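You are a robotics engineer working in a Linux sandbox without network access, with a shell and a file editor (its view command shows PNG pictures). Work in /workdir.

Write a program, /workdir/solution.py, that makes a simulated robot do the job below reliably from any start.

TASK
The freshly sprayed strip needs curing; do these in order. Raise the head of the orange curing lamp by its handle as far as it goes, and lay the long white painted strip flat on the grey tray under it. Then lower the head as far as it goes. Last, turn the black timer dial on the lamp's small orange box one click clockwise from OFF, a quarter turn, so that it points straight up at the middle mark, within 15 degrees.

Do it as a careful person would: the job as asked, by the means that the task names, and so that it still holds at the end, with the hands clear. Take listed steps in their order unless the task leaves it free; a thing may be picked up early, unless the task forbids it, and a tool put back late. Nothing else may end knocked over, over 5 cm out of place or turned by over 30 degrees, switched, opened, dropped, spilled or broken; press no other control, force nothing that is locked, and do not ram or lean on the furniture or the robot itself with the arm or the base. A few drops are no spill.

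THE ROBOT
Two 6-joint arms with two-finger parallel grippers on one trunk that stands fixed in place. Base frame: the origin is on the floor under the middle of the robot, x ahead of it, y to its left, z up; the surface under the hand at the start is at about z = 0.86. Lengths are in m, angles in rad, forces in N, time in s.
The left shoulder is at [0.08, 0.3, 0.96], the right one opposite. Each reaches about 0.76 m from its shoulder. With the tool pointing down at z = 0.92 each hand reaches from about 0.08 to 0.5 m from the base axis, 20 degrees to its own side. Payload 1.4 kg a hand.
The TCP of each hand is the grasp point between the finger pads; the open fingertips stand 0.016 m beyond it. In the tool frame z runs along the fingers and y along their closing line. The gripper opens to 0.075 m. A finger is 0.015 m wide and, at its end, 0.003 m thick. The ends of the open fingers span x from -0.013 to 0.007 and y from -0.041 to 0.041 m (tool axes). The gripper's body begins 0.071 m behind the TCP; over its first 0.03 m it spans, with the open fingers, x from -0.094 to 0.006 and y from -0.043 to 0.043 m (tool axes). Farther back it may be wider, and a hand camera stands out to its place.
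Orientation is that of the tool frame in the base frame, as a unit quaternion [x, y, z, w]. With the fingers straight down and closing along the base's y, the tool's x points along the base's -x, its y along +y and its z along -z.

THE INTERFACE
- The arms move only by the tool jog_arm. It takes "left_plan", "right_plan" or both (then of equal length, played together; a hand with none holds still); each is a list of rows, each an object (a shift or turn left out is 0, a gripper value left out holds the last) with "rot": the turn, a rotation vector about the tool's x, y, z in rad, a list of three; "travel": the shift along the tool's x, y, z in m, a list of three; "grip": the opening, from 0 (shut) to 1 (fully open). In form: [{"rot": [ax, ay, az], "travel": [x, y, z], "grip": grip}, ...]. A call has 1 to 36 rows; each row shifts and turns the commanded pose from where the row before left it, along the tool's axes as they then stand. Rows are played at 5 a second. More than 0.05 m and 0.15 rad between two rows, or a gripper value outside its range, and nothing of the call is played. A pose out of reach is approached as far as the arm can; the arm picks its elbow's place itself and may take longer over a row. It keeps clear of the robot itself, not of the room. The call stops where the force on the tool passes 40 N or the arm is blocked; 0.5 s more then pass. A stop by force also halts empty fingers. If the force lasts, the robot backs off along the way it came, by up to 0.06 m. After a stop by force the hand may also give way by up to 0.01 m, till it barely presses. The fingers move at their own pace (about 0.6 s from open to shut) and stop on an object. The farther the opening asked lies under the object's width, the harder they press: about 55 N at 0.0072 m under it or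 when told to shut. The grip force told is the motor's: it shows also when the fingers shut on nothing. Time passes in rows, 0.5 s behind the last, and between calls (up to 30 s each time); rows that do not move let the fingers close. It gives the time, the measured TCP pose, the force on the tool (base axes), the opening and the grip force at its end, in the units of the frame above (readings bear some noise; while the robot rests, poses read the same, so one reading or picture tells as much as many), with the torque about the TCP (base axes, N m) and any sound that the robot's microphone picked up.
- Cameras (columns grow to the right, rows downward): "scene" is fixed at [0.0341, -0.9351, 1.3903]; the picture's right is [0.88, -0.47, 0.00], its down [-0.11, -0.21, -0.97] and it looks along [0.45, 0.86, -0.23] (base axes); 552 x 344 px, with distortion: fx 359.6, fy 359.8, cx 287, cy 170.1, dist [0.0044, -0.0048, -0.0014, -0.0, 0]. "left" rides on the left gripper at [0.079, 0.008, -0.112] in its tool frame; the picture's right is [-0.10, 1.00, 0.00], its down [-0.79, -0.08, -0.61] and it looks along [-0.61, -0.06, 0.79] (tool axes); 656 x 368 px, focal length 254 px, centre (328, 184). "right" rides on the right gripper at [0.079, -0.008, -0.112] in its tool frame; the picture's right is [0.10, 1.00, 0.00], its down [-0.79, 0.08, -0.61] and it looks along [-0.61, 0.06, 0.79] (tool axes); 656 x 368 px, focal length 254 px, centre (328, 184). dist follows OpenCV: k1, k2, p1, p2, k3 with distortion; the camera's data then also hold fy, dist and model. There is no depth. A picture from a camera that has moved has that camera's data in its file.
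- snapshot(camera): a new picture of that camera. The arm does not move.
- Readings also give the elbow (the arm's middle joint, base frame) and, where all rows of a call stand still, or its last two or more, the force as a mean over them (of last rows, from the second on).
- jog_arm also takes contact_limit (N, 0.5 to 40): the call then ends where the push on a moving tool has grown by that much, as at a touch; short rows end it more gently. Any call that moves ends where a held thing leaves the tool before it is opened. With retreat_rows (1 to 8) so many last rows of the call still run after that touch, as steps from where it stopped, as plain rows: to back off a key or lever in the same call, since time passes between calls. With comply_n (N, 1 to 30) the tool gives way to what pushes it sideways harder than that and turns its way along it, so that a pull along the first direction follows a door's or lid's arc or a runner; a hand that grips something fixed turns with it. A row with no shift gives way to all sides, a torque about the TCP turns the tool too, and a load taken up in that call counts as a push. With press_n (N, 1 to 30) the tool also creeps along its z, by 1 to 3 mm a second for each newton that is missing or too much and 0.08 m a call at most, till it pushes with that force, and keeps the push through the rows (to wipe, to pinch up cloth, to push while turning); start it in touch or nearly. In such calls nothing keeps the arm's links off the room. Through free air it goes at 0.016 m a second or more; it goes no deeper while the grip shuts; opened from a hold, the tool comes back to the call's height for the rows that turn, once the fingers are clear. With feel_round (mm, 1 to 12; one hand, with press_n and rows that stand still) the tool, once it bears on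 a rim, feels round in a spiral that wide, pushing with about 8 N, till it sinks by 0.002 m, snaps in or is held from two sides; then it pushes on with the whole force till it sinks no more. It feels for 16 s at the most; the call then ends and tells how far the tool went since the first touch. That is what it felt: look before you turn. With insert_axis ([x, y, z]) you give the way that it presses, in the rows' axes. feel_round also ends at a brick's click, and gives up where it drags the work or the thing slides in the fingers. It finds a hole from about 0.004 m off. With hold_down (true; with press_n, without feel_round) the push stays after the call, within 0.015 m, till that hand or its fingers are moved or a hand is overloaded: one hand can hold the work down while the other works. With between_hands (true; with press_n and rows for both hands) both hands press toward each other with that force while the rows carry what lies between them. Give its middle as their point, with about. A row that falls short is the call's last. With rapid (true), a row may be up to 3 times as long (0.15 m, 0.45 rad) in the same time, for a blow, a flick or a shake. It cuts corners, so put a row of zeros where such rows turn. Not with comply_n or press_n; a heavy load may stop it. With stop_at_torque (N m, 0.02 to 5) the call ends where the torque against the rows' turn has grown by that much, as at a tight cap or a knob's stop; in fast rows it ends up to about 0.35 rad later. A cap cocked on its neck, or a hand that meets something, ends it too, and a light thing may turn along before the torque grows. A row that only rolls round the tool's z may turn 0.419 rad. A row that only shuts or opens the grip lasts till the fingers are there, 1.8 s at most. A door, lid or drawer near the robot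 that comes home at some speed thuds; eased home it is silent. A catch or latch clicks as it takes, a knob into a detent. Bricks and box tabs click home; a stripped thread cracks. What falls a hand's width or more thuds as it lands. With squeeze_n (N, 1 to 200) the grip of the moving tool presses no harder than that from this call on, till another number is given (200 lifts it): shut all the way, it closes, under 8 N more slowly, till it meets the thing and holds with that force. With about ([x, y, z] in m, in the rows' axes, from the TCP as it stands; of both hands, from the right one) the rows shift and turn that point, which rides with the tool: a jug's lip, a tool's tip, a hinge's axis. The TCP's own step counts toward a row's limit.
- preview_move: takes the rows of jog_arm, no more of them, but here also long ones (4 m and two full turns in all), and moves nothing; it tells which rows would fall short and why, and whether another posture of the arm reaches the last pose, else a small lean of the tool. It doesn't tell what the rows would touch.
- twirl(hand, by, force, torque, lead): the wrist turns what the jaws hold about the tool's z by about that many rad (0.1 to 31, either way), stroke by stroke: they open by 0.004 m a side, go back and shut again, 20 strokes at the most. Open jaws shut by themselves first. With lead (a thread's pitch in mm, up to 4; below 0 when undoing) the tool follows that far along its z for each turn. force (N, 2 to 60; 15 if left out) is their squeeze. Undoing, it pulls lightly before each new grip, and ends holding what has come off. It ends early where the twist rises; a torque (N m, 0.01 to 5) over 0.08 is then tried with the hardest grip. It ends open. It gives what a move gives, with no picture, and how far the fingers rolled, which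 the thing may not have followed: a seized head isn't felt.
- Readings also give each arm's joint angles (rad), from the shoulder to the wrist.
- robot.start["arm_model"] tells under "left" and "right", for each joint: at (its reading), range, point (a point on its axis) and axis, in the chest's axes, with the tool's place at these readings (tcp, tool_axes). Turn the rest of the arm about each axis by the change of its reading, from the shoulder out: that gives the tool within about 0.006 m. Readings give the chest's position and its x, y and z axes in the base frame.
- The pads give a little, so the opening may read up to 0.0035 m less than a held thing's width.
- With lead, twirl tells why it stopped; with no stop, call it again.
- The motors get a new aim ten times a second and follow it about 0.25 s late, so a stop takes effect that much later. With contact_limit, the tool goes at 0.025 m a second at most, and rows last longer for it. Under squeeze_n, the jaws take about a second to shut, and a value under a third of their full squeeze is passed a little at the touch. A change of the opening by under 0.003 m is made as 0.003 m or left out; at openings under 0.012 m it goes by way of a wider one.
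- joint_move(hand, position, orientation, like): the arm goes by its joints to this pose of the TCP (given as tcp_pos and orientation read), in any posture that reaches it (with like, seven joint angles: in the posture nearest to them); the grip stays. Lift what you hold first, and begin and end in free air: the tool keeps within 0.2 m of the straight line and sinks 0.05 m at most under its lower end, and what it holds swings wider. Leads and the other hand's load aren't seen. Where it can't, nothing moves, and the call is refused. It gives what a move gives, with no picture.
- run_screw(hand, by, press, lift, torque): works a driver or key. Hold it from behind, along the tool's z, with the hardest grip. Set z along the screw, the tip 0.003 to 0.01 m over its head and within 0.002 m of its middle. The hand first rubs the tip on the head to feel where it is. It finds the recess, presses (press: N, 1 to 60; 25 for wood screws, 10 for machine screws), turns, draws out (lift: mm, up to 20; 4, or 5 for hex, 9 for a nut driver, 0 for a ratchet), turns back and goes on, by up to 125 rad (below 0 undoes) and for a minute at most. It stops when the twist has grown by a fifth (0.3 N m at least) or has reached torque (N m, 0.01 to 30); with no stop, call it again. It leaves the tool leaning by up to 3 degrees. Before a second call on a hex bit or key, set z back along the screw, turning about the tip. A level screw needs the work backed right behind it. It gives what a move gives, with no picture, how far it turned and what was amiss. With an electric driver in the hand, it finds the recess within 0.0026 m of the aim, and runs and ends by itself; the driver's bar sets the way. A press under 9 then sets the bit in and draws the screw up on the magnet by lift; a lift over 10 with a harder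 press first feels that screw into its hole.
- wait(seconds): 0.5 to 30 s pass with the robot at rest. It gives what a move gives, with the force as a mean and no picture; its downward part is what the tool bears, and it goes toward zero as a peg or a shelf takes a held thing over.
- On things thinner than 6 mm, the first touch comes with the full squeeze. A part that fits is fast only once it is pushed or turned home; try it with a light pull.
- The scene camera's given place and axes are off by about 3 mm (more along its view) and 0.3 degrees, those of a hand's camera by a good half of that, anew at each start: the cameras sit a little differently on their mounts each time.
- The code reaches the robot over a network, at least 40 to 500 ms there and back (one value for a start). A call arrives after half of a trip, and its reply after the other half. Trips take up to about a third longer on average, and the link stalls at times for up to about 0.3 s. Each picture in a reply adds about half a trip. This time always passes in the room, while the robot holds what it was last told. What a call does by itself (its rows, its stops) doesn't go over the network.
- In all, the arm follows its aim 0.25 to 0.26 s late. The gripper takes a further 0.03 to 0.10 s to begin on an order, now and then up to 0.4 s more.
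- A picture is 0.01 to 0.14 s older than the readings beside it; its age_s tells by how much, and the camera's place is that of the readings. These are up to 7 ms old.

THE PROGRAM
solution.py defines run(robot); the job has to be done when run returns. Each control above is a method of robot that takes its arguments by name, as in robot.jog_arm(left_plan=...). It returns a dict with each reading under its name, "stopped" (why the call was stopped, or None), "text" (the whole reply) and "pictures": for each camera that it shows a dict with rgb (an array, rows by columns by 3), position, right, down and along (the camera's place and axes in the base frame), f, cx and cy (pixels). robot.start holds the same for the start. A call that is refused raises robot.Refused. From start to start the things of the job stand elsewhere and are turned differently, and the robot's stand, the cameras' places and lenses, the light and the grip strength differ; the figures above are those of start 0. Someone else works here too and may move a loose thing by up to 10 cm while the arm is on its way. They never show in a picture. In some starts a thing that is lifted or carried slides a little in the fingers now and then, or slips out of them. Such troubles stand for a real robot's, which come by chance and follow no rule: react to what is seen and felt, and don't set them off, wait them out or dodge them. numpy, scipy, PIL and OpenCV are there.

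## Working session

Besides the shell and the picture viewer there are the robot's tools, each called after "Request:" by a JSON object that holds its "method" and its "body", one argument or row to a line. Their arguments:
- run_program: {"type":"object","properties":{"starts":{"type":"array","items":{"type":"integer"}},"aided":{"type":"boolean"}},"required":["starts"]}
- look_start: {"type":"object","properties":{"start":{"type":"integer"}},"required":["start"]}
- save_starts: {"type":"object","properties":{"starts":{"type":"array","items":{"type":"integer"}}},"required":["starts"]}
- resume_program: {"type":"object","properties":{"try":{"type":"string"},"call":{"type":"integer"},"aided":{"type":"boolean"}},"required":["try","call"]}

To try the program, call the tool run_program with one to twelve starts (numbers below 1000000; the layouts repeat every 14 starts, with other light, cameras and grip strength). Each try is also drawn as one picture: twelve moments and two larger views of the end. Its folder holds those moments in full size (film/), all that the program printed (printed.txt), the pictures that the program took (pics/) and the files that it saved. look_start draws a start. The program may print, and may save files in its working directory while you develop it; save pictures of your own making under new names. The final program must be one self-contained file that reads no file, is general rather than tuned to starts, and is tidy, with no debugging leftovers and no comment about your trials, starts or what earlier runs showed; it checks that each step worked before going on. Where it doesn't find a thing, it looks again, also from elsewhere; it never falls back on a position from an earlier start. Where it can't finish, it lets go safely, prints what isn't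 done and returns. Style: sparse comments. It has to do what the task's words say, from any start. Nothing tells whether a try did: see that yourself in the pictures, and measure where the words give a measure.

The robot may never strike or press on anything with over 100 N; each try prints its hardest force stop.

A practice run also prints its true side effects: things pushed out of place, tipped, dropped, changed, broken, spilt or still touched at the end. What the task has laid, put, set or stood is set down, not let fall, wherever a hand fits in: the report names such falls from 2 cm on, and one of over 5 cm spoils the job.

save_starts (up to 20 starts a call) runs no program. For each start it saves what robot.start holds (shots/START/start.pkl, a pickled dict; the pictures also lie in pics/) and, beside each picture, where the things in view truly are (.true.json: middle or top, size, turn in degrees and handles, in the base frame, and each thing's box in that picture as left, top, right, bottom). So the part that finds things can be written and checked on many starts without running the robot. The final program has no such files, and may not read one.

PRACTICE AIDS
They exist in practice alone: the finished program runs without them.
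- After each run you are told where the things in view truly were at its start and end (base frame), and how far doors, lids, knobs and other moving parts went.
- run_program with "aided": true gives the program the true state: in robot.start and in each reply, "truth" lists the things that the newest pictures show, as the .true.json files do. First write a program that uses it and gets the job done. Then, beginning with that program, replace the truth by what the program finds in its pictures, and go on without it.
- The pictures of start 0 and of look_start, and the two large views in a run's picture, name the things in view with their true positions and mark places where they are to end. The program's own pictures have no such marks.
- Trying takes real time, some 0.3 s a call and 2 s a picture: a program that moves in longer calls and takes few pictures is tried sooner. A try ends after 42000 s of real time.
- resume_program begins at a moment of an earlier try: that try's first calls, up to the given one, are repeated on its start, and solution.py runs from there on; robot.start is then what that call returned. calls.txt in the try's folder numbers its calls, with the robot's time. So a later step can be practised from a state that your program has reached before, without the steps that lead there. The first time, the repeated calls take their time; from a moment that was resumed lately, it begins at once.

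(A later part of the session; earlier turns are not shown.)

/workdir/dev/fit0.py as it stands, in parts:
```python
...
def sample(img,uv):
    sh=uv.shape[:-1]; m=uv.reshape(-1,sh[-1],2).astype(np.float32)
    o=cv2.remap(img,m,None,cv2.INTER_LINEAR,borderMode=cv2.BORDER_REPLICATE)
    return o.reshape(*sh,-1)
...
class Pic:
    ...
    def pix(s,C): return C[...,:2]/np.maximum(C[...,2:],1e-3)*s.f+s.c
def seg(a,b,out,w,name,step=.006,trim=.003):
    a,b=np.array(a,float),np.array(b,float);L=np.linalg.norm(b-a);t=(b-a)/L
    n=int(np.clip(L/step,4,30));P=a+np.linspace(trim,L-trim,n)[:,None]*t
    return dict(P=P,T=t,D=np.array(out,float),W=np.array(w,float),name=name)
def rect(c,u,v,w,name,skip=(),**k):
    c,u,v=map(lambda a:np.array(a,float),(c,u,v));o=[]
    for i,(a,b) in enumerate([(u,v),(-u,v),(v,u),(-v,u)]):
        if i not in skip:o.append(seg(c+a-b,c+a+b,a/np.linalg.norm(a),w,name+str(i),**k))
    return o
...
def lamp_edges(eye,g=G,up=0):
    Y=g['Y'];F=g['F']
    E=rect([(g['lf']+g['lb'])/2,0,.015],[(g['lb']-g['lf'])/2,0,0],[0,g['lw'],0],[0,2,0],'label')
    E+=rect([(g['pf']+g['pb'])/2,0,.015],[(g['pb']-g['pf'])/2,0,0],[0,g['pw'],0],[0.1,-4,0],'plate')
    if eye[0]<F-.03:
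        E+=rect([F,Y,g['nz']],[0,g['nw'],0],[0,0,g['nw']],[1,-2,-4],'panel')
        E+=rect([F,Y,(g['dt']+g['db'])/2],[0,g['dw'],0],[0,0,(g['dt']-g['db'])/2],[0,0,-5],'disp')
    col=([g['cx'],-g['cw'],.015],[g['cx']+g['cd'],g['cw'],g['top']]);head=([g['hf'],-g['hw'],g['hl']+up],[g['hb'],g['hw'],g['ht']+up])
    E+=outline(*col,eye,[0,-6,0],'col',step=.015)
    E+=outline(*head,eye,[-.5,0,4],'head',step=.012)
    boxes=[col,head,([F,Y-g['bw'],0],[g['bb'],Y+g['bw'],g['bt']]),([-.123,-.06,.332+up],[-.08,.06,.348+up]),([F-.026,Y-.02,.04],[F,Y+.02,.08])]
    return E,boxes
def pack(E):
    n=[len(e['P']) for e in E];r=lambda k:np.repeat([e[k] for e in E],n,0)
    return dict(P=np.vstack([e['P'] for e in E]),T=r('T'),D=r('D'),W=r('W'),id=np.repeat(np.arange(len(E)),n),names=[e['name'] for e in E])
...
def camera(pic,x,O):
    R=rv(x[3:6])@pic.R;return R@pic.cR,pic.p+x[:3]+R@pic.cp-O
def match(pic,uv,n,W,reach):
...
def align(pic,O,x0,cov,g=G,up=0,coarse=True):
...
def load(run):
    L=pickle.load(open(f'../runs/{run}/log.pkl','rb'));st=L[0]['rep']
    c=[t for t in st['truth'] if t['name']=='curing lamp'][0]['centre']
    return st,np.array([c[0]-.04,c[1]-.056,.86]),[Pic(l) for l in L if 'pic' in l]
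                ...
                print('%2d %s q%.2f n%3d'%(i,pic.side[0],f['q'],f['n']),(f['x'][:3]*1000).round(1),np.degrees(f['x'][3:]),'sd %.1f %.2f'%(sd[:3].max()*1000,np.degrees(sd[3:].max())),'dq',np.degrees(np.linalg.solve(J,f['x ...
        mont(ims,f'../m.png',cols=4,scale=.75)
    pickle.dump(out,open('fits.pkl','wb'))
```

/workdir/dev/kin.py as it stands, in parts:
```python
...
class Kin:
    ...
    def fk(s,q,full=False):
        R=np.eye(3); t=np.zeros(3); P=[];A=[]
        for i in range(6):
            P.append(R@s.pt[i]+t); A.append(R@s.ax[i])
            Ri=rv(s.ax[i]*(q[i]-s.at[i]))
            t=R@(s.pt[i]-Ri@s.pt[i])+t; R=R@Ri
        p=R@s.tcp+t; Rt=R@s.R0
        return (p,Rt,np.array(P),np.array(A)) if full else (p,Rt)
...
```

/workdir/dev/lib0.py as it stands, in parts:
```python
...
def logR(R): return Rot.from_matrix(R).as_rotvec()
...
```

View /workdir/m.png

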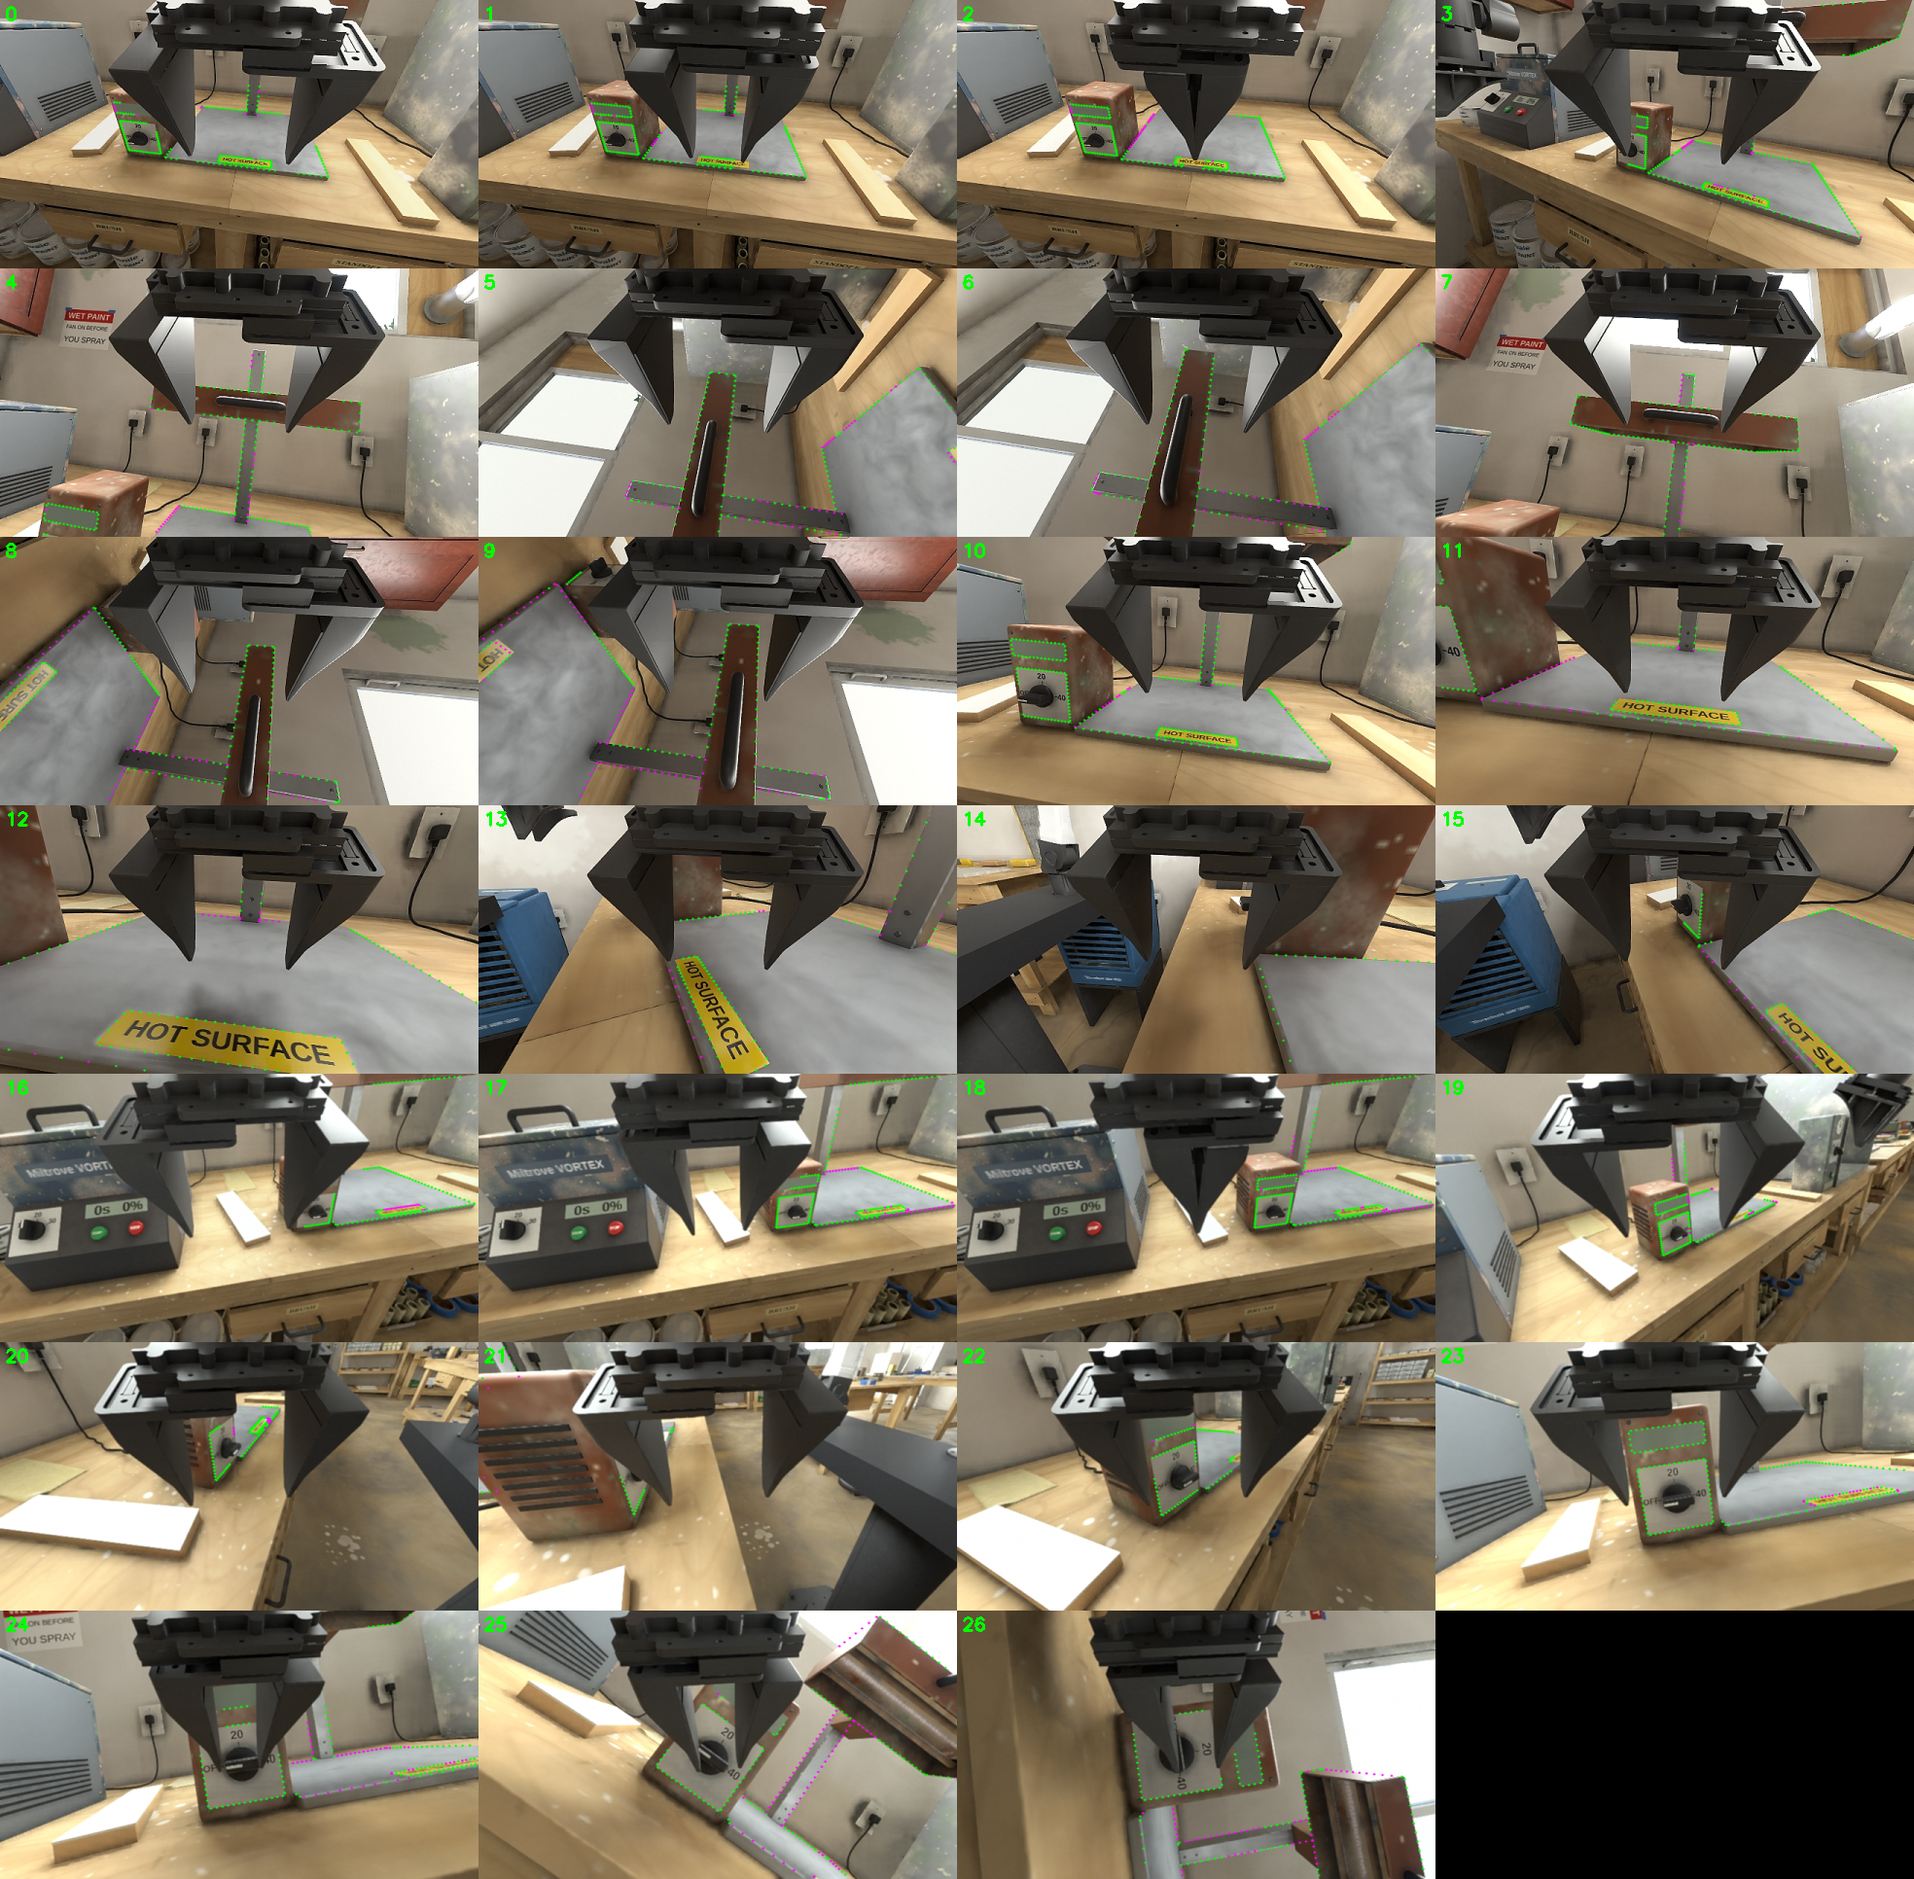

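```bash
cd /workdir/dev; time python3 fit0.py 004_start11 004_start9 004_start6 004_start2 003_start0 > fit0.log; cat > geo.py <<'EOF'
from fit0 import *
import fit0
fits=pickle.load(open('fits.pkl','rb'))
runs=['004_start11','004_start9','004_start6','004_start2','003_start0']
D={r:load(r) for r in runs}
g=dict(G);g['pb']=.205;g['pz']=.015;g['fs']=0;g['k1']=0
keys=['pf','pb','lf','lb','lw','nw','dw','dt','db','cx','cd','cw','hf','hb','hw','ht','hl','F','Y','nz','top']
cov=np.diag([.008]*3+[.045]*3)**2
for it in range(4):
    H=np.eye(len(keys)+2)/.02**2;b=np.zeros(len(keys)+2);Q=[];stat={}
    for r in runs:
        st,O,pics=D[r]
        for i,pic in enumerate(pics):
            f0=fits[r,i]
            if f0 is None or f0['q']<.5: continue
            f=align(pic,O,f0['x'],cov,g,coarse=False)
            if f is None: continue
            fits[r,i]=f;Q.append(f['q']);x=f['x'];R,c=camera(pic,x,O)
            ok=f['ok'];M=f['M'];P=M['P'][ok];uv=pic.pix((P-c)@R);n=f['nrm'];id=f['id']
            off,stg=match(pic,uv,n,M['W'][ok],4)
            A=[]
            for e in np.eye(6):
                R2,c2=camera(pic,x+e*1e-6,O);A.append(((pic.pix((P-c2)@R2)-uv)*n).sum(1)/1e-6)
            B=[];bad=False
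            for k in keys:
                g2=dict(g);g2[k]+=1e-7;P2=pack(lamp_edges(c,g2)[0])['P']
                if len(P2)!=len(ok):bad=True;break
                B.append(((pic.pix((P2[ok]-c)@R)-uv)*n).sum(1)/1e-7)
            if bad: continue
            d=uv-pic.c;B.append((d*n).sum(1));B.append((d*n).sum(1)*(d**2).sum(1)/pic.f**2)
            A=np.array(A).T;B=np.array(B).T
            w=(stg>.25)/(.3**2*(1+np.bincount(id)[id]/3))/(1+(off/(2.5 if it<2 else 1.2))**2)**2
            Hi=np.linalg.inv(A.T@(A*w[:,None])+np.linalg.inv(cov));AB=A.T@(B*w[:,None])
            H+=B.T@(B*w[:,None])-AB.T@Hi@AB;b+=B.T@(w*off)-AB.T@Hi@(A.T@(w*off))
            for j in np.unique(id): stat.setdefault(M['names'][j],[]).append((np.median(off[id==j]),np.median(stg[id==j])))
    full=np.linalg.solve(H,b);k=len(keys);d=np.linalg.solve(H[:k,:k],b[:k])
    for kk,v in zip(keys,d): g[kk]+=v
    print(np.mean(Q),{k:round(float(g[k]),4) for k in keys},'fs,k1',full[-2:]*100)
for k,v in stat.items():
    v=np.array(v);print(k,len(v),'off %.2f +- %.2f'%(np.median(v[:,0]),1.5*np.median(np.abs(v[:,0]-np.median(v[:,0])))),'str',np.percentile(v[:,1],[10,50]))
pickle.dump(fits,open('fits2.pkl','wb'));pickle.dump(g,open('g.pkl','wb'))
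EOF
time python3 geo.py
```

```text
0.8564403756173977 {'pf': -0.1309, 'pb': 0.2114, 'lf': -0.1214, 'lb': -0.0961, 'lw': 0.0655, 'nw': 0.043, 'dw': 0.045, 'dt': 0.1485, 'db': 0.1226, 'cx': 0.1715, 'cd': 0.0401, 'cw': 0.0194, 'hf': -0.078, 'hb': 0.08, 'hw': 0.18, 'ht': 0.365, 'hl': 0.316, 'F': -0.12, 'Y': 0.257, 'nz': 0.06, 'top': 0.5349} fs,k1 [ 0.18 -0.34]
0.8656434631693739 {'pf': -0.131, 'pb': 0.2132, 'lf': -0.1214, 'lb': -0.0962, 'lw': 0.065, 'nw': 0.043, 'dw': 0.045, 'dt': 0.1485, 'db': 0.1226, 'cx': 0.1709, 'cd': 0.0396, 'cw': 0.0194, 'hf': -0.078, 'hb': 0.08, 'hw': 0.18, 'ht': 0.365, 'hl': 0.316, 'F': -0.12, 'Y': 0.257, 'nz': 0.06, 'top': 0.5349} fs,k1 [-0.24 -0.22]
0.8580909544301109 {'pf': -0.1311, 'pb': 0.2136, 'lf': -0.1215, 'lb': -0.0962, 'lw': 0.0651, 'nw': 0.043, 'dw': 0.045, 'dt': 0.1485, 'db': 0.1226, 'cx': 0.1713, 'cd': 0.0384, 'cw': 0.0196, 'hf': -0.078, 'hb': 0.08, 'hw': 0.18, 'ht': 0.365, 'hl': 0.316, 'F': -0.12, 'Y': 0.257, 'nz': 0.06, 'top': 0.535} fs,k1 [-0.39 -0.23]
0.85434328915024 {'pf': -0.1311, 'pb': 0.2135, 'lf': -0.1215, 'lb': -0.0963, 'lw': 0.065, 'nw': 0.043, 'dw': 0.045, 'dt': 0.1485, 'db': 0.1226, 'cx': 0.172, 'cd': 0.0359, 'cw': 0.02, 'hf': -0.078, 'hb': 0.08, 'hw': 0.18, 'ht': 0.365, 'hl': 0.316, 'F': -0.12, 'Y': 0.257, 'nz': 0.06, 'top': 0.535} fs,k1 [-0.25 -0.13]
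label0 2 off 0.03 +- 0.00 str [1.8  1.89]
label1 2 off -0.03 +- 0.02 str [1.84 1.92]
label2 2 off -0.03 +- 0.02 str [1.78 1.92]
plate0 2 off -0.02 +- 0.02 str [1.27 1.32]
plate1 2 off -0.00 +- 0.01 str [0.79 0.82]
plate2 2 off -0.01 +- 0.04 str [1.22 1.25]
col201 2 off -0.02 +- 0.03 str [0.6  0.62]
col210 2 off -0.06 +- 0.12 str [0.34 0.36]
real	1m17.763s
user	1m21.823s
sys	0m6.946s

real	0m43.467s
user	0m40.277s
sys	0m2.799s
```

```bash
cd /workdir/dev; sed -i 's|n=int(np.clip(L/step,4,30))|n=int(np.clip(L/step+.377,4,30))|' fit0.py; time python3 geo.py
```

```text
0.856995520500272 {'pf': -0.1291, 'pb': 0.2098, 'lf': -0.1206, 'lb': -0.0955, 'lw': 0.0658, 'nw': 0.0432, 'dw': 0.0456, 'dt': 0.1496, 'db': 0.1232, 'cx': 0.1685, 'cd': 0.04, 'cw': 0.0188, 'hf': -0.0773, 'hb': 0.0825, 'hw': 0.1806, 'ht': 0.3666, 'hl': 0.3176, 'F': -0.1196, 'Y': 0.2586, 'nz': 0.0609, 'top': 0.5368} fs,k1 [-0.46 -0.15]
0.8933698987243696 {'pf': -0.1292, 'pb': 0.2101, 'lf': -0.1208, 'lb': -0.0957, 'lw': 0.0657, 'nw': 0.0433, 'dw': 0.0456, 'dt': 0.1497, 'db': 0.1233, 'cx': 0.1675, 'cd': 0.0398, 'cw': 0.0188, 'hf': -0.0773, 'hb': 0.0829, 'hw': 0.1807, 'ht': 0.3667, 'hl': 0.3177, 'F': -0.1197, 'Y': 0.2588, 'nz': 0.0609, 'top': 0.537} fs,k1 [-0.49 -0.14]
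0.8956689650082704 {'pf': -0.1292, 'pb': 0.2101, 'lf': -0.1209, 'lb': -0.0958, 'lw': 0.0658, 'nw': 0.0433, 'dw': 0.0455, 'dt': 0.1496, 'db': 0.1233, 'cx': 0.1673, 'cd': 0.0398, 'cw': 0.0189, 'hf': -0.0774, 'hb': 0.0827, 'hw': 0.1807, 'ht': 0.3667, 'hl': 0.3176, 'F': -0.1197, 'Y': 0.2587, 'nz': 0.0609, 'top': 0.5372} fs,k1 [-0.35 -0.14]
0.8958640305535132 {'pf': -0.1292, 'pb': 0.2101, 'lf': -0.121, 'lb': -0.0958, 'lw': 0.0658, 'nw': 0.0432, 'dw': 0.0455, 'dt': 0.1496, 'db': 0.1232, 'cx': 0.1672, 'cd': 0.0398, 'cw': 0.0189, 'hf': -0.0774, 'hb': 0.0826, 'hw': 0.1808, 'ht': 0.3666, 'hl': 0.3176, 'F': -0.1197, 'Y': 0.2587, 'nz': 0.0609, 'top': 0.5375} fs,k1 [-0.32 -0.14]
label0 87 off 0.02 +- 0.19 str [0.75 1.3 ]
label1 84 off 0.04 +- 0.11 str [0.75 1.24]
label2 84 off -0.11 +- 0.26 str [0.57 1.19]
label3 68 off 0.14 +- 0.24 str [0.55 1.26]
plate0 102 off 0.01 +- 0.10 str [1.19 1.27]
plate1 107 off 0.01 +- 0.32 str [0.5 0.8]
plate2 107 off 0.07 +- 0.23 str [0.95 1.22]
plate3 86 off -0.04 +- 0.12 str [1.05 1.14]
panel0 77 off 0.01 +- 0.05 str [1.02 1.88]
panel1 80 off 0.03 +- 0.09 str [0.7  1.18]
panel2 74 off -0.01 +- 0.06 str [1.14 1.23]
panel3 85 off -0.01 +- 0.07 str [0.91 1.06]
disp0 47 off 0.03 +- 0.31 str [0.59 0.85]
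disp2 62 off 0.03 +- 0.05 str [1.11 1.2 ]
disp3 72 off 0.07 +- 0.12 str [0.65 0.81]
col200 75 off 0.00 +- 0.17 str [0.43 0.67]
col201 45 off 0.08 +- 0.17 str [0.36 0.52]
disp1 58 off 0.02 +- 0.09 str [0.71 1.07]
head000 38 off 0.01 +- 0.14 str [0.71 1.08]
head101 42 off -0.00 +- 0.13 str [1.19 1.42]
head110 42 off -0.05 +- 0.13 str [0.67 0.81]
head200 30 off 0.06 +- 0.10 str [0.5  0.62]
head100 19 off -0.00 +- 0.14 str [0.8  0.98]
head201 21 off -0.15 +- 0.18 str [0.85 1.01]
col011 9 off -0.94 +- 0.91 str [0.38 0.41]
col101 24 off -0.01 +- 0.74 str [0.34 0.44]
col211 41 off 0.00 +- 0.39 str [0.11 0.23]
head010 12 off -0.19 +- 0.26 str [0.38 0.8 ]
col001 4 off 0.27 +- 0.33 str [0.55 0.63]
col210 20 off -0.37 +- 0.96 str [0.35 0.62]
head011 10 off -0.04 +- 0.20 str [0.1  0.18]
head211 7 off -0.19 +- 0.19 str [0.53 0.54]
real	1m2.356s
user	0m58.393s
sys	0m3.600s
```

```bash
cd /workdir/dev; python3 - <<'EOF'
import re
s=open('fit0.py').read()
s=s.replace("E=rect([(g['lf']+g['lb'])/2,0,.015]","E=rect([(g['lf']+g['lb'])/2,0,g.get('lz',.015)]").replace("E+=rect([(g['pf']+g['pb'])/2,0,.015]","E+=rect([(g['pf']+g['pb'])/2,0,g.get('pz',.015)]")
open('fit0.py','w').write(s)
s=open('geo.py').read()
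s=s.replace("fits.pkl","fits2.pkl").replace("g=dict(G);g['pb']=.205;","g=pickle.load(open('g.pkl','rb'));g.update(F=-.12,Y=.257,nz=.06,lz=.015,pw=.1987);").replace("'F','Y','nz','top'","'pw','pz','lz','top'").replace("for k,v in stat.items():","for k,v in {}.items():")
open('geo2.py','w').write(s)
EOF
python3 geo2.py | tail -1
cat > cal.py <<'EOF'
from fit0 import *
from scipy.optimize import least_squares
fits=pickle.load(open('fits2.pkl','rb'))
runs=['004_start11','004_start9','004_start6','004_start2','003_start0']
def grav(K,q):
    p,R,P,A=K.fk(q,True)
    m=[(1,(P[1]+P[2])/2,1.2),(2,(P[2]+P[3])/2,.9),(3,P[4],.45),(4,P[5],.4),(5,p+R@[-.044,0,-.09],.6)]
    return np.array([sum(A[j]@np.cross(c-P[j],[0,0,-9.81*w]) for k,c,w in m if k>=j) for j in range(6)])
sets=[]
for r in runs:
    st,O,pics=load(r)
    for side in('left','right'):
        K=Kin(st,side);S=[]
        for i,pic in enumerate(pics):
            f=fits[r,i]
            if pic.side!=side or f is None or f['q']<.75 or f['n']<60: continue
            p,R,P,A=K.fk(pic.q,True);J=np.vstack([np.cross(A,p-P).T,A.T])
            M=np.zeros((6,6));M[:3,:3]=pic.R;M[3:,3:]=pic.R;cp=pic.R@pic.cp;M[:3,3:]=np.cross(cp,pic.R.T).T
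            S.append(dict(i=i,J=J,M=M,x=f['x'],cov=f['cov'],tau=grav(K,pic.q),dp=p-pic.p,dr=logR(R@pic.R.T),R=pic.R,q=pic.q,p=pic.p))
        sets.append((r,side,S))
pickle.dump(sets,open('sets.pkl','wb'))
print('fk vs reading mm',np.abs([s['dp'] for _,_,S in sets for s in S]).max(0)*1000,np.degrees(np.abs([s['dr'] for _,_,S in sets for s in S]).max(0)))
EOF
python3 cal.py
cat > cal2.py <<'EOF'
import numpy as np,pickle
from scipy.optimize import minimize
np.set_printoptions(precision=2,suppress=True,linewidth=170)
sets=pickle.load(open('sets.pkl','rb'))
def design(s,mode):
    A=[s['J'],s['M']];sd=[.035]*6+[.0015]*3+[.003]*3
    if 'g' in mode: A.append(s['J'][:,1:]*s['tau'][1:]);sd+=[.003,.003,.01,.01,.02]
    if 's' in mode: A.append(s['J'][:,3:]*np.tanh(s['tau'][3:]/.05));sd+=[.005]*3
    if 't' in mode: A.append(np.eye(6)[:,:3]);sd+=[.005]*3
    if 'r' in mode: A.append(np.eye(6)[:,3:5]);sd+=[.005]*2
    if 'k' in mode: A.append(s['J']*(s['q']-[0,.5,1.6,.6,1.57,0]));sd+=[.01]*6
    return np.hstack(A),np.array(sd)
def solve(S,mode,N):
    A=[design(s,mode)[0] for s in S];sd=design(S[0],mode)[1];W=[np.linalg.inv(s['cov']+N(s)) for s in S]
    H=np.diag(sd**-2)+sum(a.T@w@a for a,w in zip(A,W));b=sum(a.T@w@s['x'] for a,w,s in zip(A,W,S));th=np.linalg.solve(H,b)
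    r=[s['x']-a@th for a,s in zip(A,S)]
    nll=sum(x@w@x-np.linalg.slogdet(w)[1] for x,w in zip(r,W))+((th/sd)**2).sum()+np.linalg.slogdet(H)[1]+2*np.log(sd).sum()
    return th,np.array(r),nll
if __name__=='__main__':
  for mode in['','g','s','t','k','gs','gt','gtr','gst']:
    def mk(z): 
        z=np.exp(z);return lambda s:np.diag([z[0]]*3+[z[1]]*3)**2+s['J']@np.diag(z[2:]**2)@s['J'].T
    o=minimize(lambda z:sum(solve(S,mode,mk(z))[2] for _,_,S in sets),np.log([.001,.002]+[.002]*6),method='L-BFGS-B',options=dict(maxiter=15))
    R=np.vstack([solve(S,mode,mk(o.x))[1] for _,_,S in sets])
    print(mode,round(o.fun),np.exp(o.x)*1000,'res mm',R[:,:3].std(0)*1000,'deg',np.degrees(R[:,3:].std(0)))
    if mode in('','gs'):
        for r,side,S in sets:
            th=solve(S,mode,mk(o.x))[0];print('  ',r,side[0],len(S),np.degrees(th[:6]),th[6:9]*1000,np.degrees(th[9:12]),th[12:]*1000)
EOF
python3 cal2.py
```

```text
0.9009647455932687 {'pf': -0.1292, 'pb': 0.2072, 'lf': -0.1222, 'lb': -0.0973, 'lw': 0.0651, 'nw': 0.043, 'dw': 0.0452, 'dt': 0.1482, 'db': 0.122, 'cx': 0.165, 'cd': 0.0395, 'cw': 0.0188, 'hf': -0.078, 'hb': 0.0812, 'hw': 0.1795, 'ht': 0.3637, 'hl': 0.315, 'pw': 0.1988, 'pz': 0.0141, 'lz': 0.0151, 'top': 0.5332} fs,k1 [-0.21 -0.13]
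fk vs reading mm [0.65 0.7  0.95] [0.15 0.19 0.16]
 -6755 [1.63 2.1  1.05 1.15 0.95 0.5  0.54 0.38] res mm [1.35 1.71 1.82] deg [0.13 0.14 0.17]
   004_start11 l 8 [-0.18  1.28 -1.3   1.88  1.03 -3.28] [-1.23 -1.05 -0.6 ] [-0.03  0.12  0.05] []
   004_start11 r 13 [-0.17  1.53 -1.22  2.17 -0.3  -1.46] [-1.44 -0.74 -0.19] [-0.07  0.    0.02] []
   004_start9 l 9 [-0.41  0.83 -0.52  1.2  -0.48  0.29] [0.5  0.22 1.54] [-0.11  0.11 -0.01] []
   004_start9 r 15 [-0.66  2.1  -1.1   2.1  -1.04 -3.16] [-3.49  0.74  1.86] [ 0.16 -0.22 -0.04] []
   004_start6 l 10 [ 0.57 -1.32  1.1  -1.79  0.89 -1.46] [ 1.65 -1.8  -3.01] [-0.15 -0.14  0.06] []
   004_start6 r 15 [-0.16 -0.21  0.32 -0.49  0.2   3.63] [ 0.82  1.02 -2.26] [-0.02 -0.15 -0.  ] []
   004_start2 l 10 [ 0.09  0.37 -0.52  0.58  0.18 -1.8 ] [-2.04 -0.14 -1.02] [-0.27 -0.1   0.01] []
   004_start2 r 15 [-0.45  1.01 -0.71  1.02 -0.69 -3.89] [-0.68  1.34 -1.21] [ 0.09 -0.06 -0.06] []
   003_start0 l 6 [-0.71  0.95 -0.84  1.07 -0.9  -2.09] [-0.77 -0.23  1.56] [-0.1  -0.2   0.02] []
   003_start0 r 6 [ 0.01  2.6  -1.33  2.87  0.16  1.16] [ 0.03 -3.03  2.22] [ 0.   -0.06  0.09] []
g -6821 [1.68 0.7  1.9  0.02 0.02 0.02 1.17 1.25] res mm [1.32 1.82 1.79] deg [0.09 0.1  0.18]
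s -6763 [1.66 1.65 1.77 0.67 0.71 1.36 0.11 0.37] res mm [1.36 1.81 1.81] deg [0.1  0.15 0.17]
t -7230 [0.18 1.69 2.34 1.64 0.8  0.42 0.09 0.06] res mm [0.51 1.02 0.64] deg [0.11 0.15 0.18]
k -6773 [1.07 2.88 0.21 0.01 0.01 0.02 0.07 0.16] res mm [0.98 1.22 1.06] deg [0.12 0.2  0.18]
gs -6828 [1.69 0.47 2.3  0.02 0.02 0.03 0.09 1.21] res mm [1.32 1.82 1.85] deg [0.07 0.1  0.18]
   004_start11 l 8 [-0.07  0.88 -1.58  1.4   1.19 -3.14] [-1.71 -0.93  0.49] [ 0.01 -0.09  0.05] [ 0.75  0.92 14.08 -4.53 -0.01  0.5   4.28 -0.01]
   004_start11 r 13 [-0.22  1.5  -1.7   2.29 -0.24 -1.5 ] [-1.6  -0.48  0.11] [-0.07 -0.05  0.01] [ 0.05  1.31 -0.32 -1.1   0.04  0.81  2.53  0.05]
   004_start9 l 9 [-0.29  0.24 -0.38  0.49 -0.23  0.39] [0.1  0.2  2.36] [ 0.08  0.07 -0.01] [ 1.51 -0.44 15.96 -7.1  -0.01  0.17  2.65 -0.02]
   004_start9 r 15 [-0.75  2.07 -1.76  2.39 -1.04 -3.27] [-3.37  1.11  1.83] [ 0.15 -0.26 -0.05] [ 0.21  2.08 -5.81 -9.21  0.24  0.85  2.93  0.3 ]
   004_start6 l 10 [ 0.49 -2.03  0.92 -2.23  0.98 -1.52] [ 1.34 -2.39 -2.75] [-0.04 -0.11  0.08] [  1.71   1.04   8.04 -12.44  -0.06  -0.79   3.    -0.08]
   004_start6 r 15 [-0.24 -0.43  0.42 -0.57  0.22  3.58] [ 0.75  1.33 -1.98] [-0.01 -0.19 -0.01] [ 0.51 -0.25  2.28 -1.12 -0.09 -0.2   2.91 -0.11]
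   004_start2 l 10 [ 0.04 -0.22 -0.43 -0.2   0.35 -1.85] [-2.36 -0.78 -0.46] [-0.07 -0.04  0.03] [ 0.96  0.33 12.89 -8.9  -0.02 -0.07  2.04 -0.03]
   004_start2 r 15 [-0.53  0.85 -0.65  0.84 -0.69 -3.95] [-0.81  1.75 -0.97] [ 0.08 -0.05 -0.08] [ 0.23 -0.08  3.09  3.42  0.01  0.3   1.32  0.01]
   003_start0 l 6 [-0.62  1.03 -1.06  0.63 -0.75 -2.02] [-0.92 -0.33  2.08] [-0.1  -0.22  0.02] [-0.62  1.04  7.81 -6.    0.01  0.23  3.28  0.01]
   003_start0 r 6 [ 0.08  2.77 -1.03  2.5   0.36  1.19] [ 0.08 -3.18  2.33] [0.02 0.01 0.1 ] [-1.4  -0.89  3.89  0.06 -0.06  0.89  3.93 -0.07]
gt -7356 [0.22 0.61 2.62 0.78 0.2  0.05 0.88 0.8 ] res mm [0.49 1.1  0.45] deg [0.08 0.09 0.18]
gtr -7403 [0.29 0.29 2.14 0.46 0.09 0.04 1.01 0.16] res mm [0.49 1.01 0.47] deg [0.06 0.09 0.16]
gst -7370 [0.22 0.45 2.71 0.82 0.21 0.04 0.06 0.92] res mm [0.5  1.12 0.45] deg [0.07 0.09 0.18]
```

```bash
cd /workdir/dev; cat > cal3.py <<'EOF'
from cal2 import *
z=np.array([.3,.6,2.4,.7,.3,.3,.9,.8])/1000
N=lambda s:np.diag([z[0]]*3+[z[1]]*3)**2+s['J']@np.diag(z[2:]**2)@s['J'].T
TH=[]
for r,side,S in sets:
    th=solve(S,'gt',N)[0];TH.append(th);print('  ',r,side[0],len(S),np.degrees(th[:6]),th[6:9]*1000,np.degrees(th[9:12]),th[12:]*1000)
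print(np.mean(TH,0)[12:]*1000,np.std(TH,0)[12:]*1000);print(np.mean([s['tau'] for _,_,S in sets for s in S],0),np.std([s['tau'] for _,_,S in sets for s in S],0))
EOF
python3 cal3.py
cat > rect.py <<'EOF'
from fit0 import *
fits=pickle.load(open('fits2.pkl','rb'))
def rectify(run,i,o,u,v,nu,nv,step,grid):
    st,O,pics=load(run);pic=pics[i];R,c=camera(pic,fits[run,i]['x'],O)
    o,u,v=map(np.array,(o,u,v));a,b=np.meshgrid(np.arange(nu),np.arange(nv));P=o+step*(a[...,None]*u+b[...,None]*v)
    im=sample(pic.raw,pic.pix((P-c)@R)).copy();im=((im/255.)**.7*255).astype(np.uint8)
    k=int(round(grid/step))
    for x in range(0,nu,k):
        cv2.putText(im,'%.3f'%((o+step*x*u)@np.abs(u)),(x,10),0,.33,(0,255,0),1)
        for y in range(0,nv,k): cv2.circle(im,(x,y),1,(0,255,0),-1)
    for y in range(k,nv,k): cv2.putText(im,'%.3f'%((o+step*y*v)@np.abs(v)),(0,y),0,.33,(0,255,0),1)
    return im
if __name__=='__main__':
    a=rectify('004_start11',18,[.2,.8,0],[0,-1,0],[-1,0,0],900,500,.001,.05)
    b=rectify('004_start9',18,[.2,.8,0],[0,-1,0],[-1,0,0],900,500,.001,.05)
    c=rectify('004_start11',19,[-.25,.59,.35],[1,0,0],[0,0,-1],900,400,.001,.05)
    d=np.hstack([rectify('004_start9',i,[x,.302,.10],[0,-1,0],[0,0,-1],450,400,.0002,.01) for i,x in((23,-.1455),(24,-.1455))])
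    cv2.imwrite('../m.png',np.vstack([np.hstack([a,b]),np.hstack([c,d])])[...,::-1])
EOF
python3 rect.py
```

```text
   004_start11 l 8 [-0.24 -0.69 -0.4   0.98  1.14 -3.36] [ 0.91  1.72 -0.43] [ 0.11  0.05 -0.02] [ 1.08  3.94  7.75  8.66 -0.01  6.96 -6.9   2.42]
   004_start11 r 13 [-0.24 -0.06 -0.05  2.32 -0.28 -1.49] [ 0.5  -0.09 -1.3 ] [-0.07 -0.06 -0.01] [ 0.47  0.38  0.99 15.91  0.01  8.91  2.46 -0.4 ]
   004_start9 l 9 [-0.37 -0.89  0.2   0.55 -0.3   0.36] [ 1.53 -0.75  2.44] [0.03 0.17 0.02] [ 1.37  1.17 14.92  3.33 -0.02  5.82 -1.36  0.72]
   004_start9 r 15 [-0.73 -0.17 -0.5   3.33 -1.06 -3.25] [-2.22  1.42 -0.44] [ 0.13 -0.23 -0.06] [ 0.51  2.04 -5.7   1.21  0.16 12.04  5.33 -3.03]
   004_start6 l 10 [ 0.25 -1.23  0.64 -2.65  0.93 -1.75] [ 0.39 -0.27 -0.9 ] [0.05 0.02 0.02] [ 1.86 -0.06  8.7   0.17  0.   -6.93 -2.2   2.57]
   004_start6 r 15 [-0.24 -0.23  0.08 -0.82  0.21  3.56] [ 0.19  0.69 -0.83] [-0.02 -0.12  0.01] [ 0.53  0.7   2.45 13.4  -0.11 -2.89  0.58  1.28]
   004_start2 l 10 [-0.07 -0.95  0.99 -0.63  0.3  -1.96] [-2.02  0.41 -0.17] [-0.01  0.    0.  ] [ 1.34 -0.71 11.45 -0.95 -0.02  2.54 -2.76  2.49]
   004_start2 r 15 [-0.62 -0.43  1.03  0.5  -0.7  -4.02] [ 0.13  0.92 -0.82] [ 0.07 -0.06 -0.06] [ 0.61 -0.94  4.49 13.75 -0.1   4.53  4.5   1.24]
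   003_start0 l 6 [-0.47 -0.24  0.31  0.5  -0.79 -1.87] [-0.93 -0.96  1.44] [-0.13 -0.24  0.04] [ 0.3   0.63  6.75 -1.58  0.03  5.28 -1.62  0.92]
   003_start0 r 6 [ 0.23  0.54 -0.35  3.44  0.4   1.36] [ 1.23 -0.16  0.48] [-0.06  0.04  0.01] [-1.    0.34  6.69  4.72 -0.04 13.15 -0.29 -1.32]
[ 0.71  0.75  5.85  5.86 -0.01  4.94 -0.23  0.69] [0.74 1.34 5.45 6.26 0.07 5.89 3.45 1.72]
[ 0.    5.55  5.47  1.11 -0.04 -0.  ] [0.   2.43 0.54 0.33 0.1  0.  ]
```

View /workdir/m.png

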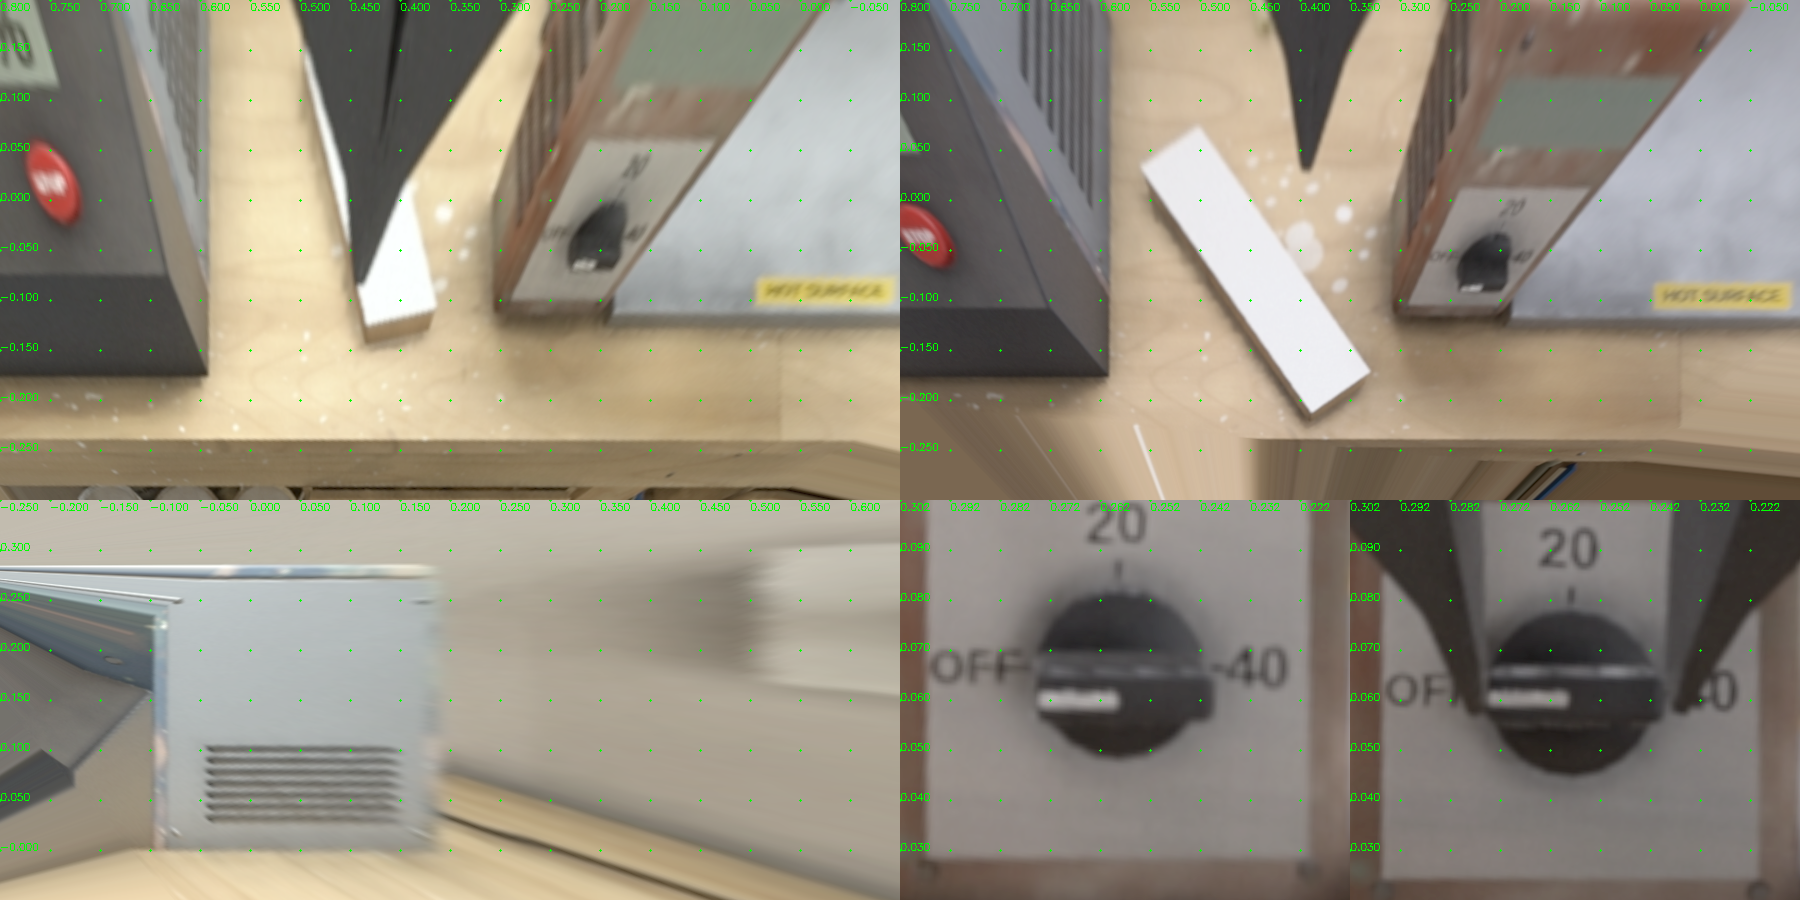

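```bash
cd /workdir/dev; cat > fing.py <<'EOF'
from fit0 import *
from scipy.optimize import least_squares
pics=[]
for s in range(14):
    st=pickle.load(open(f'../shots/{s}/start.pkl','rb'))
    for side in('left','right'): pics.append(Pic(dict(pic=st['pictures'][side],side=side,rep=st)))
def model(g):
    E=[]
    for s in(1,-1):
        m=np.array([1,s,1])
        E.append(seg(m*[g[0],.0375,.006],m*[g[1],.0375,-.025],[0,-s,0],[-1,0,0],'in',step=.003,trim=0))
        E.append(seg(m*[.008,g[2],.012],m*[.008,g[3],-.012],[0,s,0],[-1,0,0],'tip',step=.003,trim=0))
        E.append(seg(m*[.008,g[4],-.022],m*[.008,g[5],-.044],[0,s,0],[-1,0,0],'out',step=.003,trim=0))
    return pack(E)
g=np.array([-.014,-.034,.040,.043,.046,.056]);X=np.zeros((len(pics),3))
for it,reach in enumerate([7,5,4,3,2]):
    obs=[]
    for pic,x in zip(pics,X):
        M=model(g);pr=lambda P:pic.pix((P-pic.cp-x)@pic.cR);uv=pr(M['P']);t=pr(M['P']+1e-4*M['T'])-uv;t/=np.linalg.norm(t,axis=1)[:,None];n=t[:,::-1]*[1,-1]
        n*=np.sign(((pr(M['P']+1e-4*M['D'])-uv)*n).sum(1))[:,None];off,st=match(pic,uv,n,M['W'],reach);obs.append((uv+off[:,None]*n,n,st>.25))
    def res(v):
        M=model(v[:6]);X=v[6:].reshape(-1,3)
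        return np.r_[np.concatenate([((pic.pix((M['P']-pic.cp-x)@pic.cR)-u)*n).sum(1)*ok/.5 for pic,x,(u,n,ok) in zip(pics,X,obs)]),X.ravel()/.0015]
    s=least_squares(res,np.r_[g,X.ravel()],loss='soft_l1',x_scale=.001);g=s.x[:6];X=s.x[6:].reshape(-1,3)
    print(g*1000,'rms',s.fun[:-X.size].std()*.5,'sd',X.std(0)*1000,'mean',X.mean(0)*1000,np.mean([o[2].mean() for o in obs]))
print((X*1000)[[0,1,4,5,12,13,18,19,22,23]])
EOF
python3 fing.py
python3 - <<'EOF'
from rect import *
a=rectify('004_start11',10,[-.16,.202,.2],[1,0,0],[0,0,-1],500,440,.0005,.02)
b=rectify('004_start6',22,[-.16,.312,.2],[1,0,0],[0,0,-1],500,440,.0005,.02)
c=rectify('004_start11',10,[-.142,.297,.1],[0,-1,0],[0,0,-1],400,440,.0002,.01)
d=rectify('004_start6',22,[-.142,.297,.1],[0,-1,0],[0,0,-1],400,440,.0002,.01)
cv2.imwrite('../m.png',np.hstack([a,b,c,d])[...,::-1])
EOF
```

```text
[-13.69 -33.68  39.11  43.35  46.96  56.12] rms 0.8770984653502539 sd [1.59 1.03 1.39] mean [ 0.04 -0.06  0.01] 0.9496173469387754
[-13.61 -33.66  39.08  43.44  47.06  56.25] rms 0.5791514259705315 sd [1.58 1.04 1.45] mean [ 0.11 -0.06  0.09] 0.957908163265306
[-13.62 -33.66  39.07  43.44  47.04  56.24] rms 0.4613199769148315 sd [1.57 1.04 1.47] mean [ 0.1  -0.06  0.09] 0.9540816326530611
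[-13.65 -33.69  39.03  43.41  47.01  56.2 ] rms 0.3262893975676322 sd [1.57 1.04 1.46] mean [ 0.07 -0.06  0.09] 0.9502551020408163
[-13.64 -33.69  39.03  43.41  47.03  56.21] rms 0.229641637481149 sd [1.57 1.04 1.46] mean [ 0.08 -0.06  0.09] 0.9451530612244898
[[-1.34 -0.48  2.07]
 [ 1.06  1.39  1.12]
 [-1.96  0.34 -0.37]
 [ 0.59  0.38 -0.55]
 [ 0.26 -0.34 -0.62]
 [-0.18  1.51  0.53]
 [ 1.95 -0.44  1.9 ]
 [-3.18  1.54  1.98]
 [ 0.44  0.74 -0.79]
 [ 0.72  0.2  -1.19]]
```

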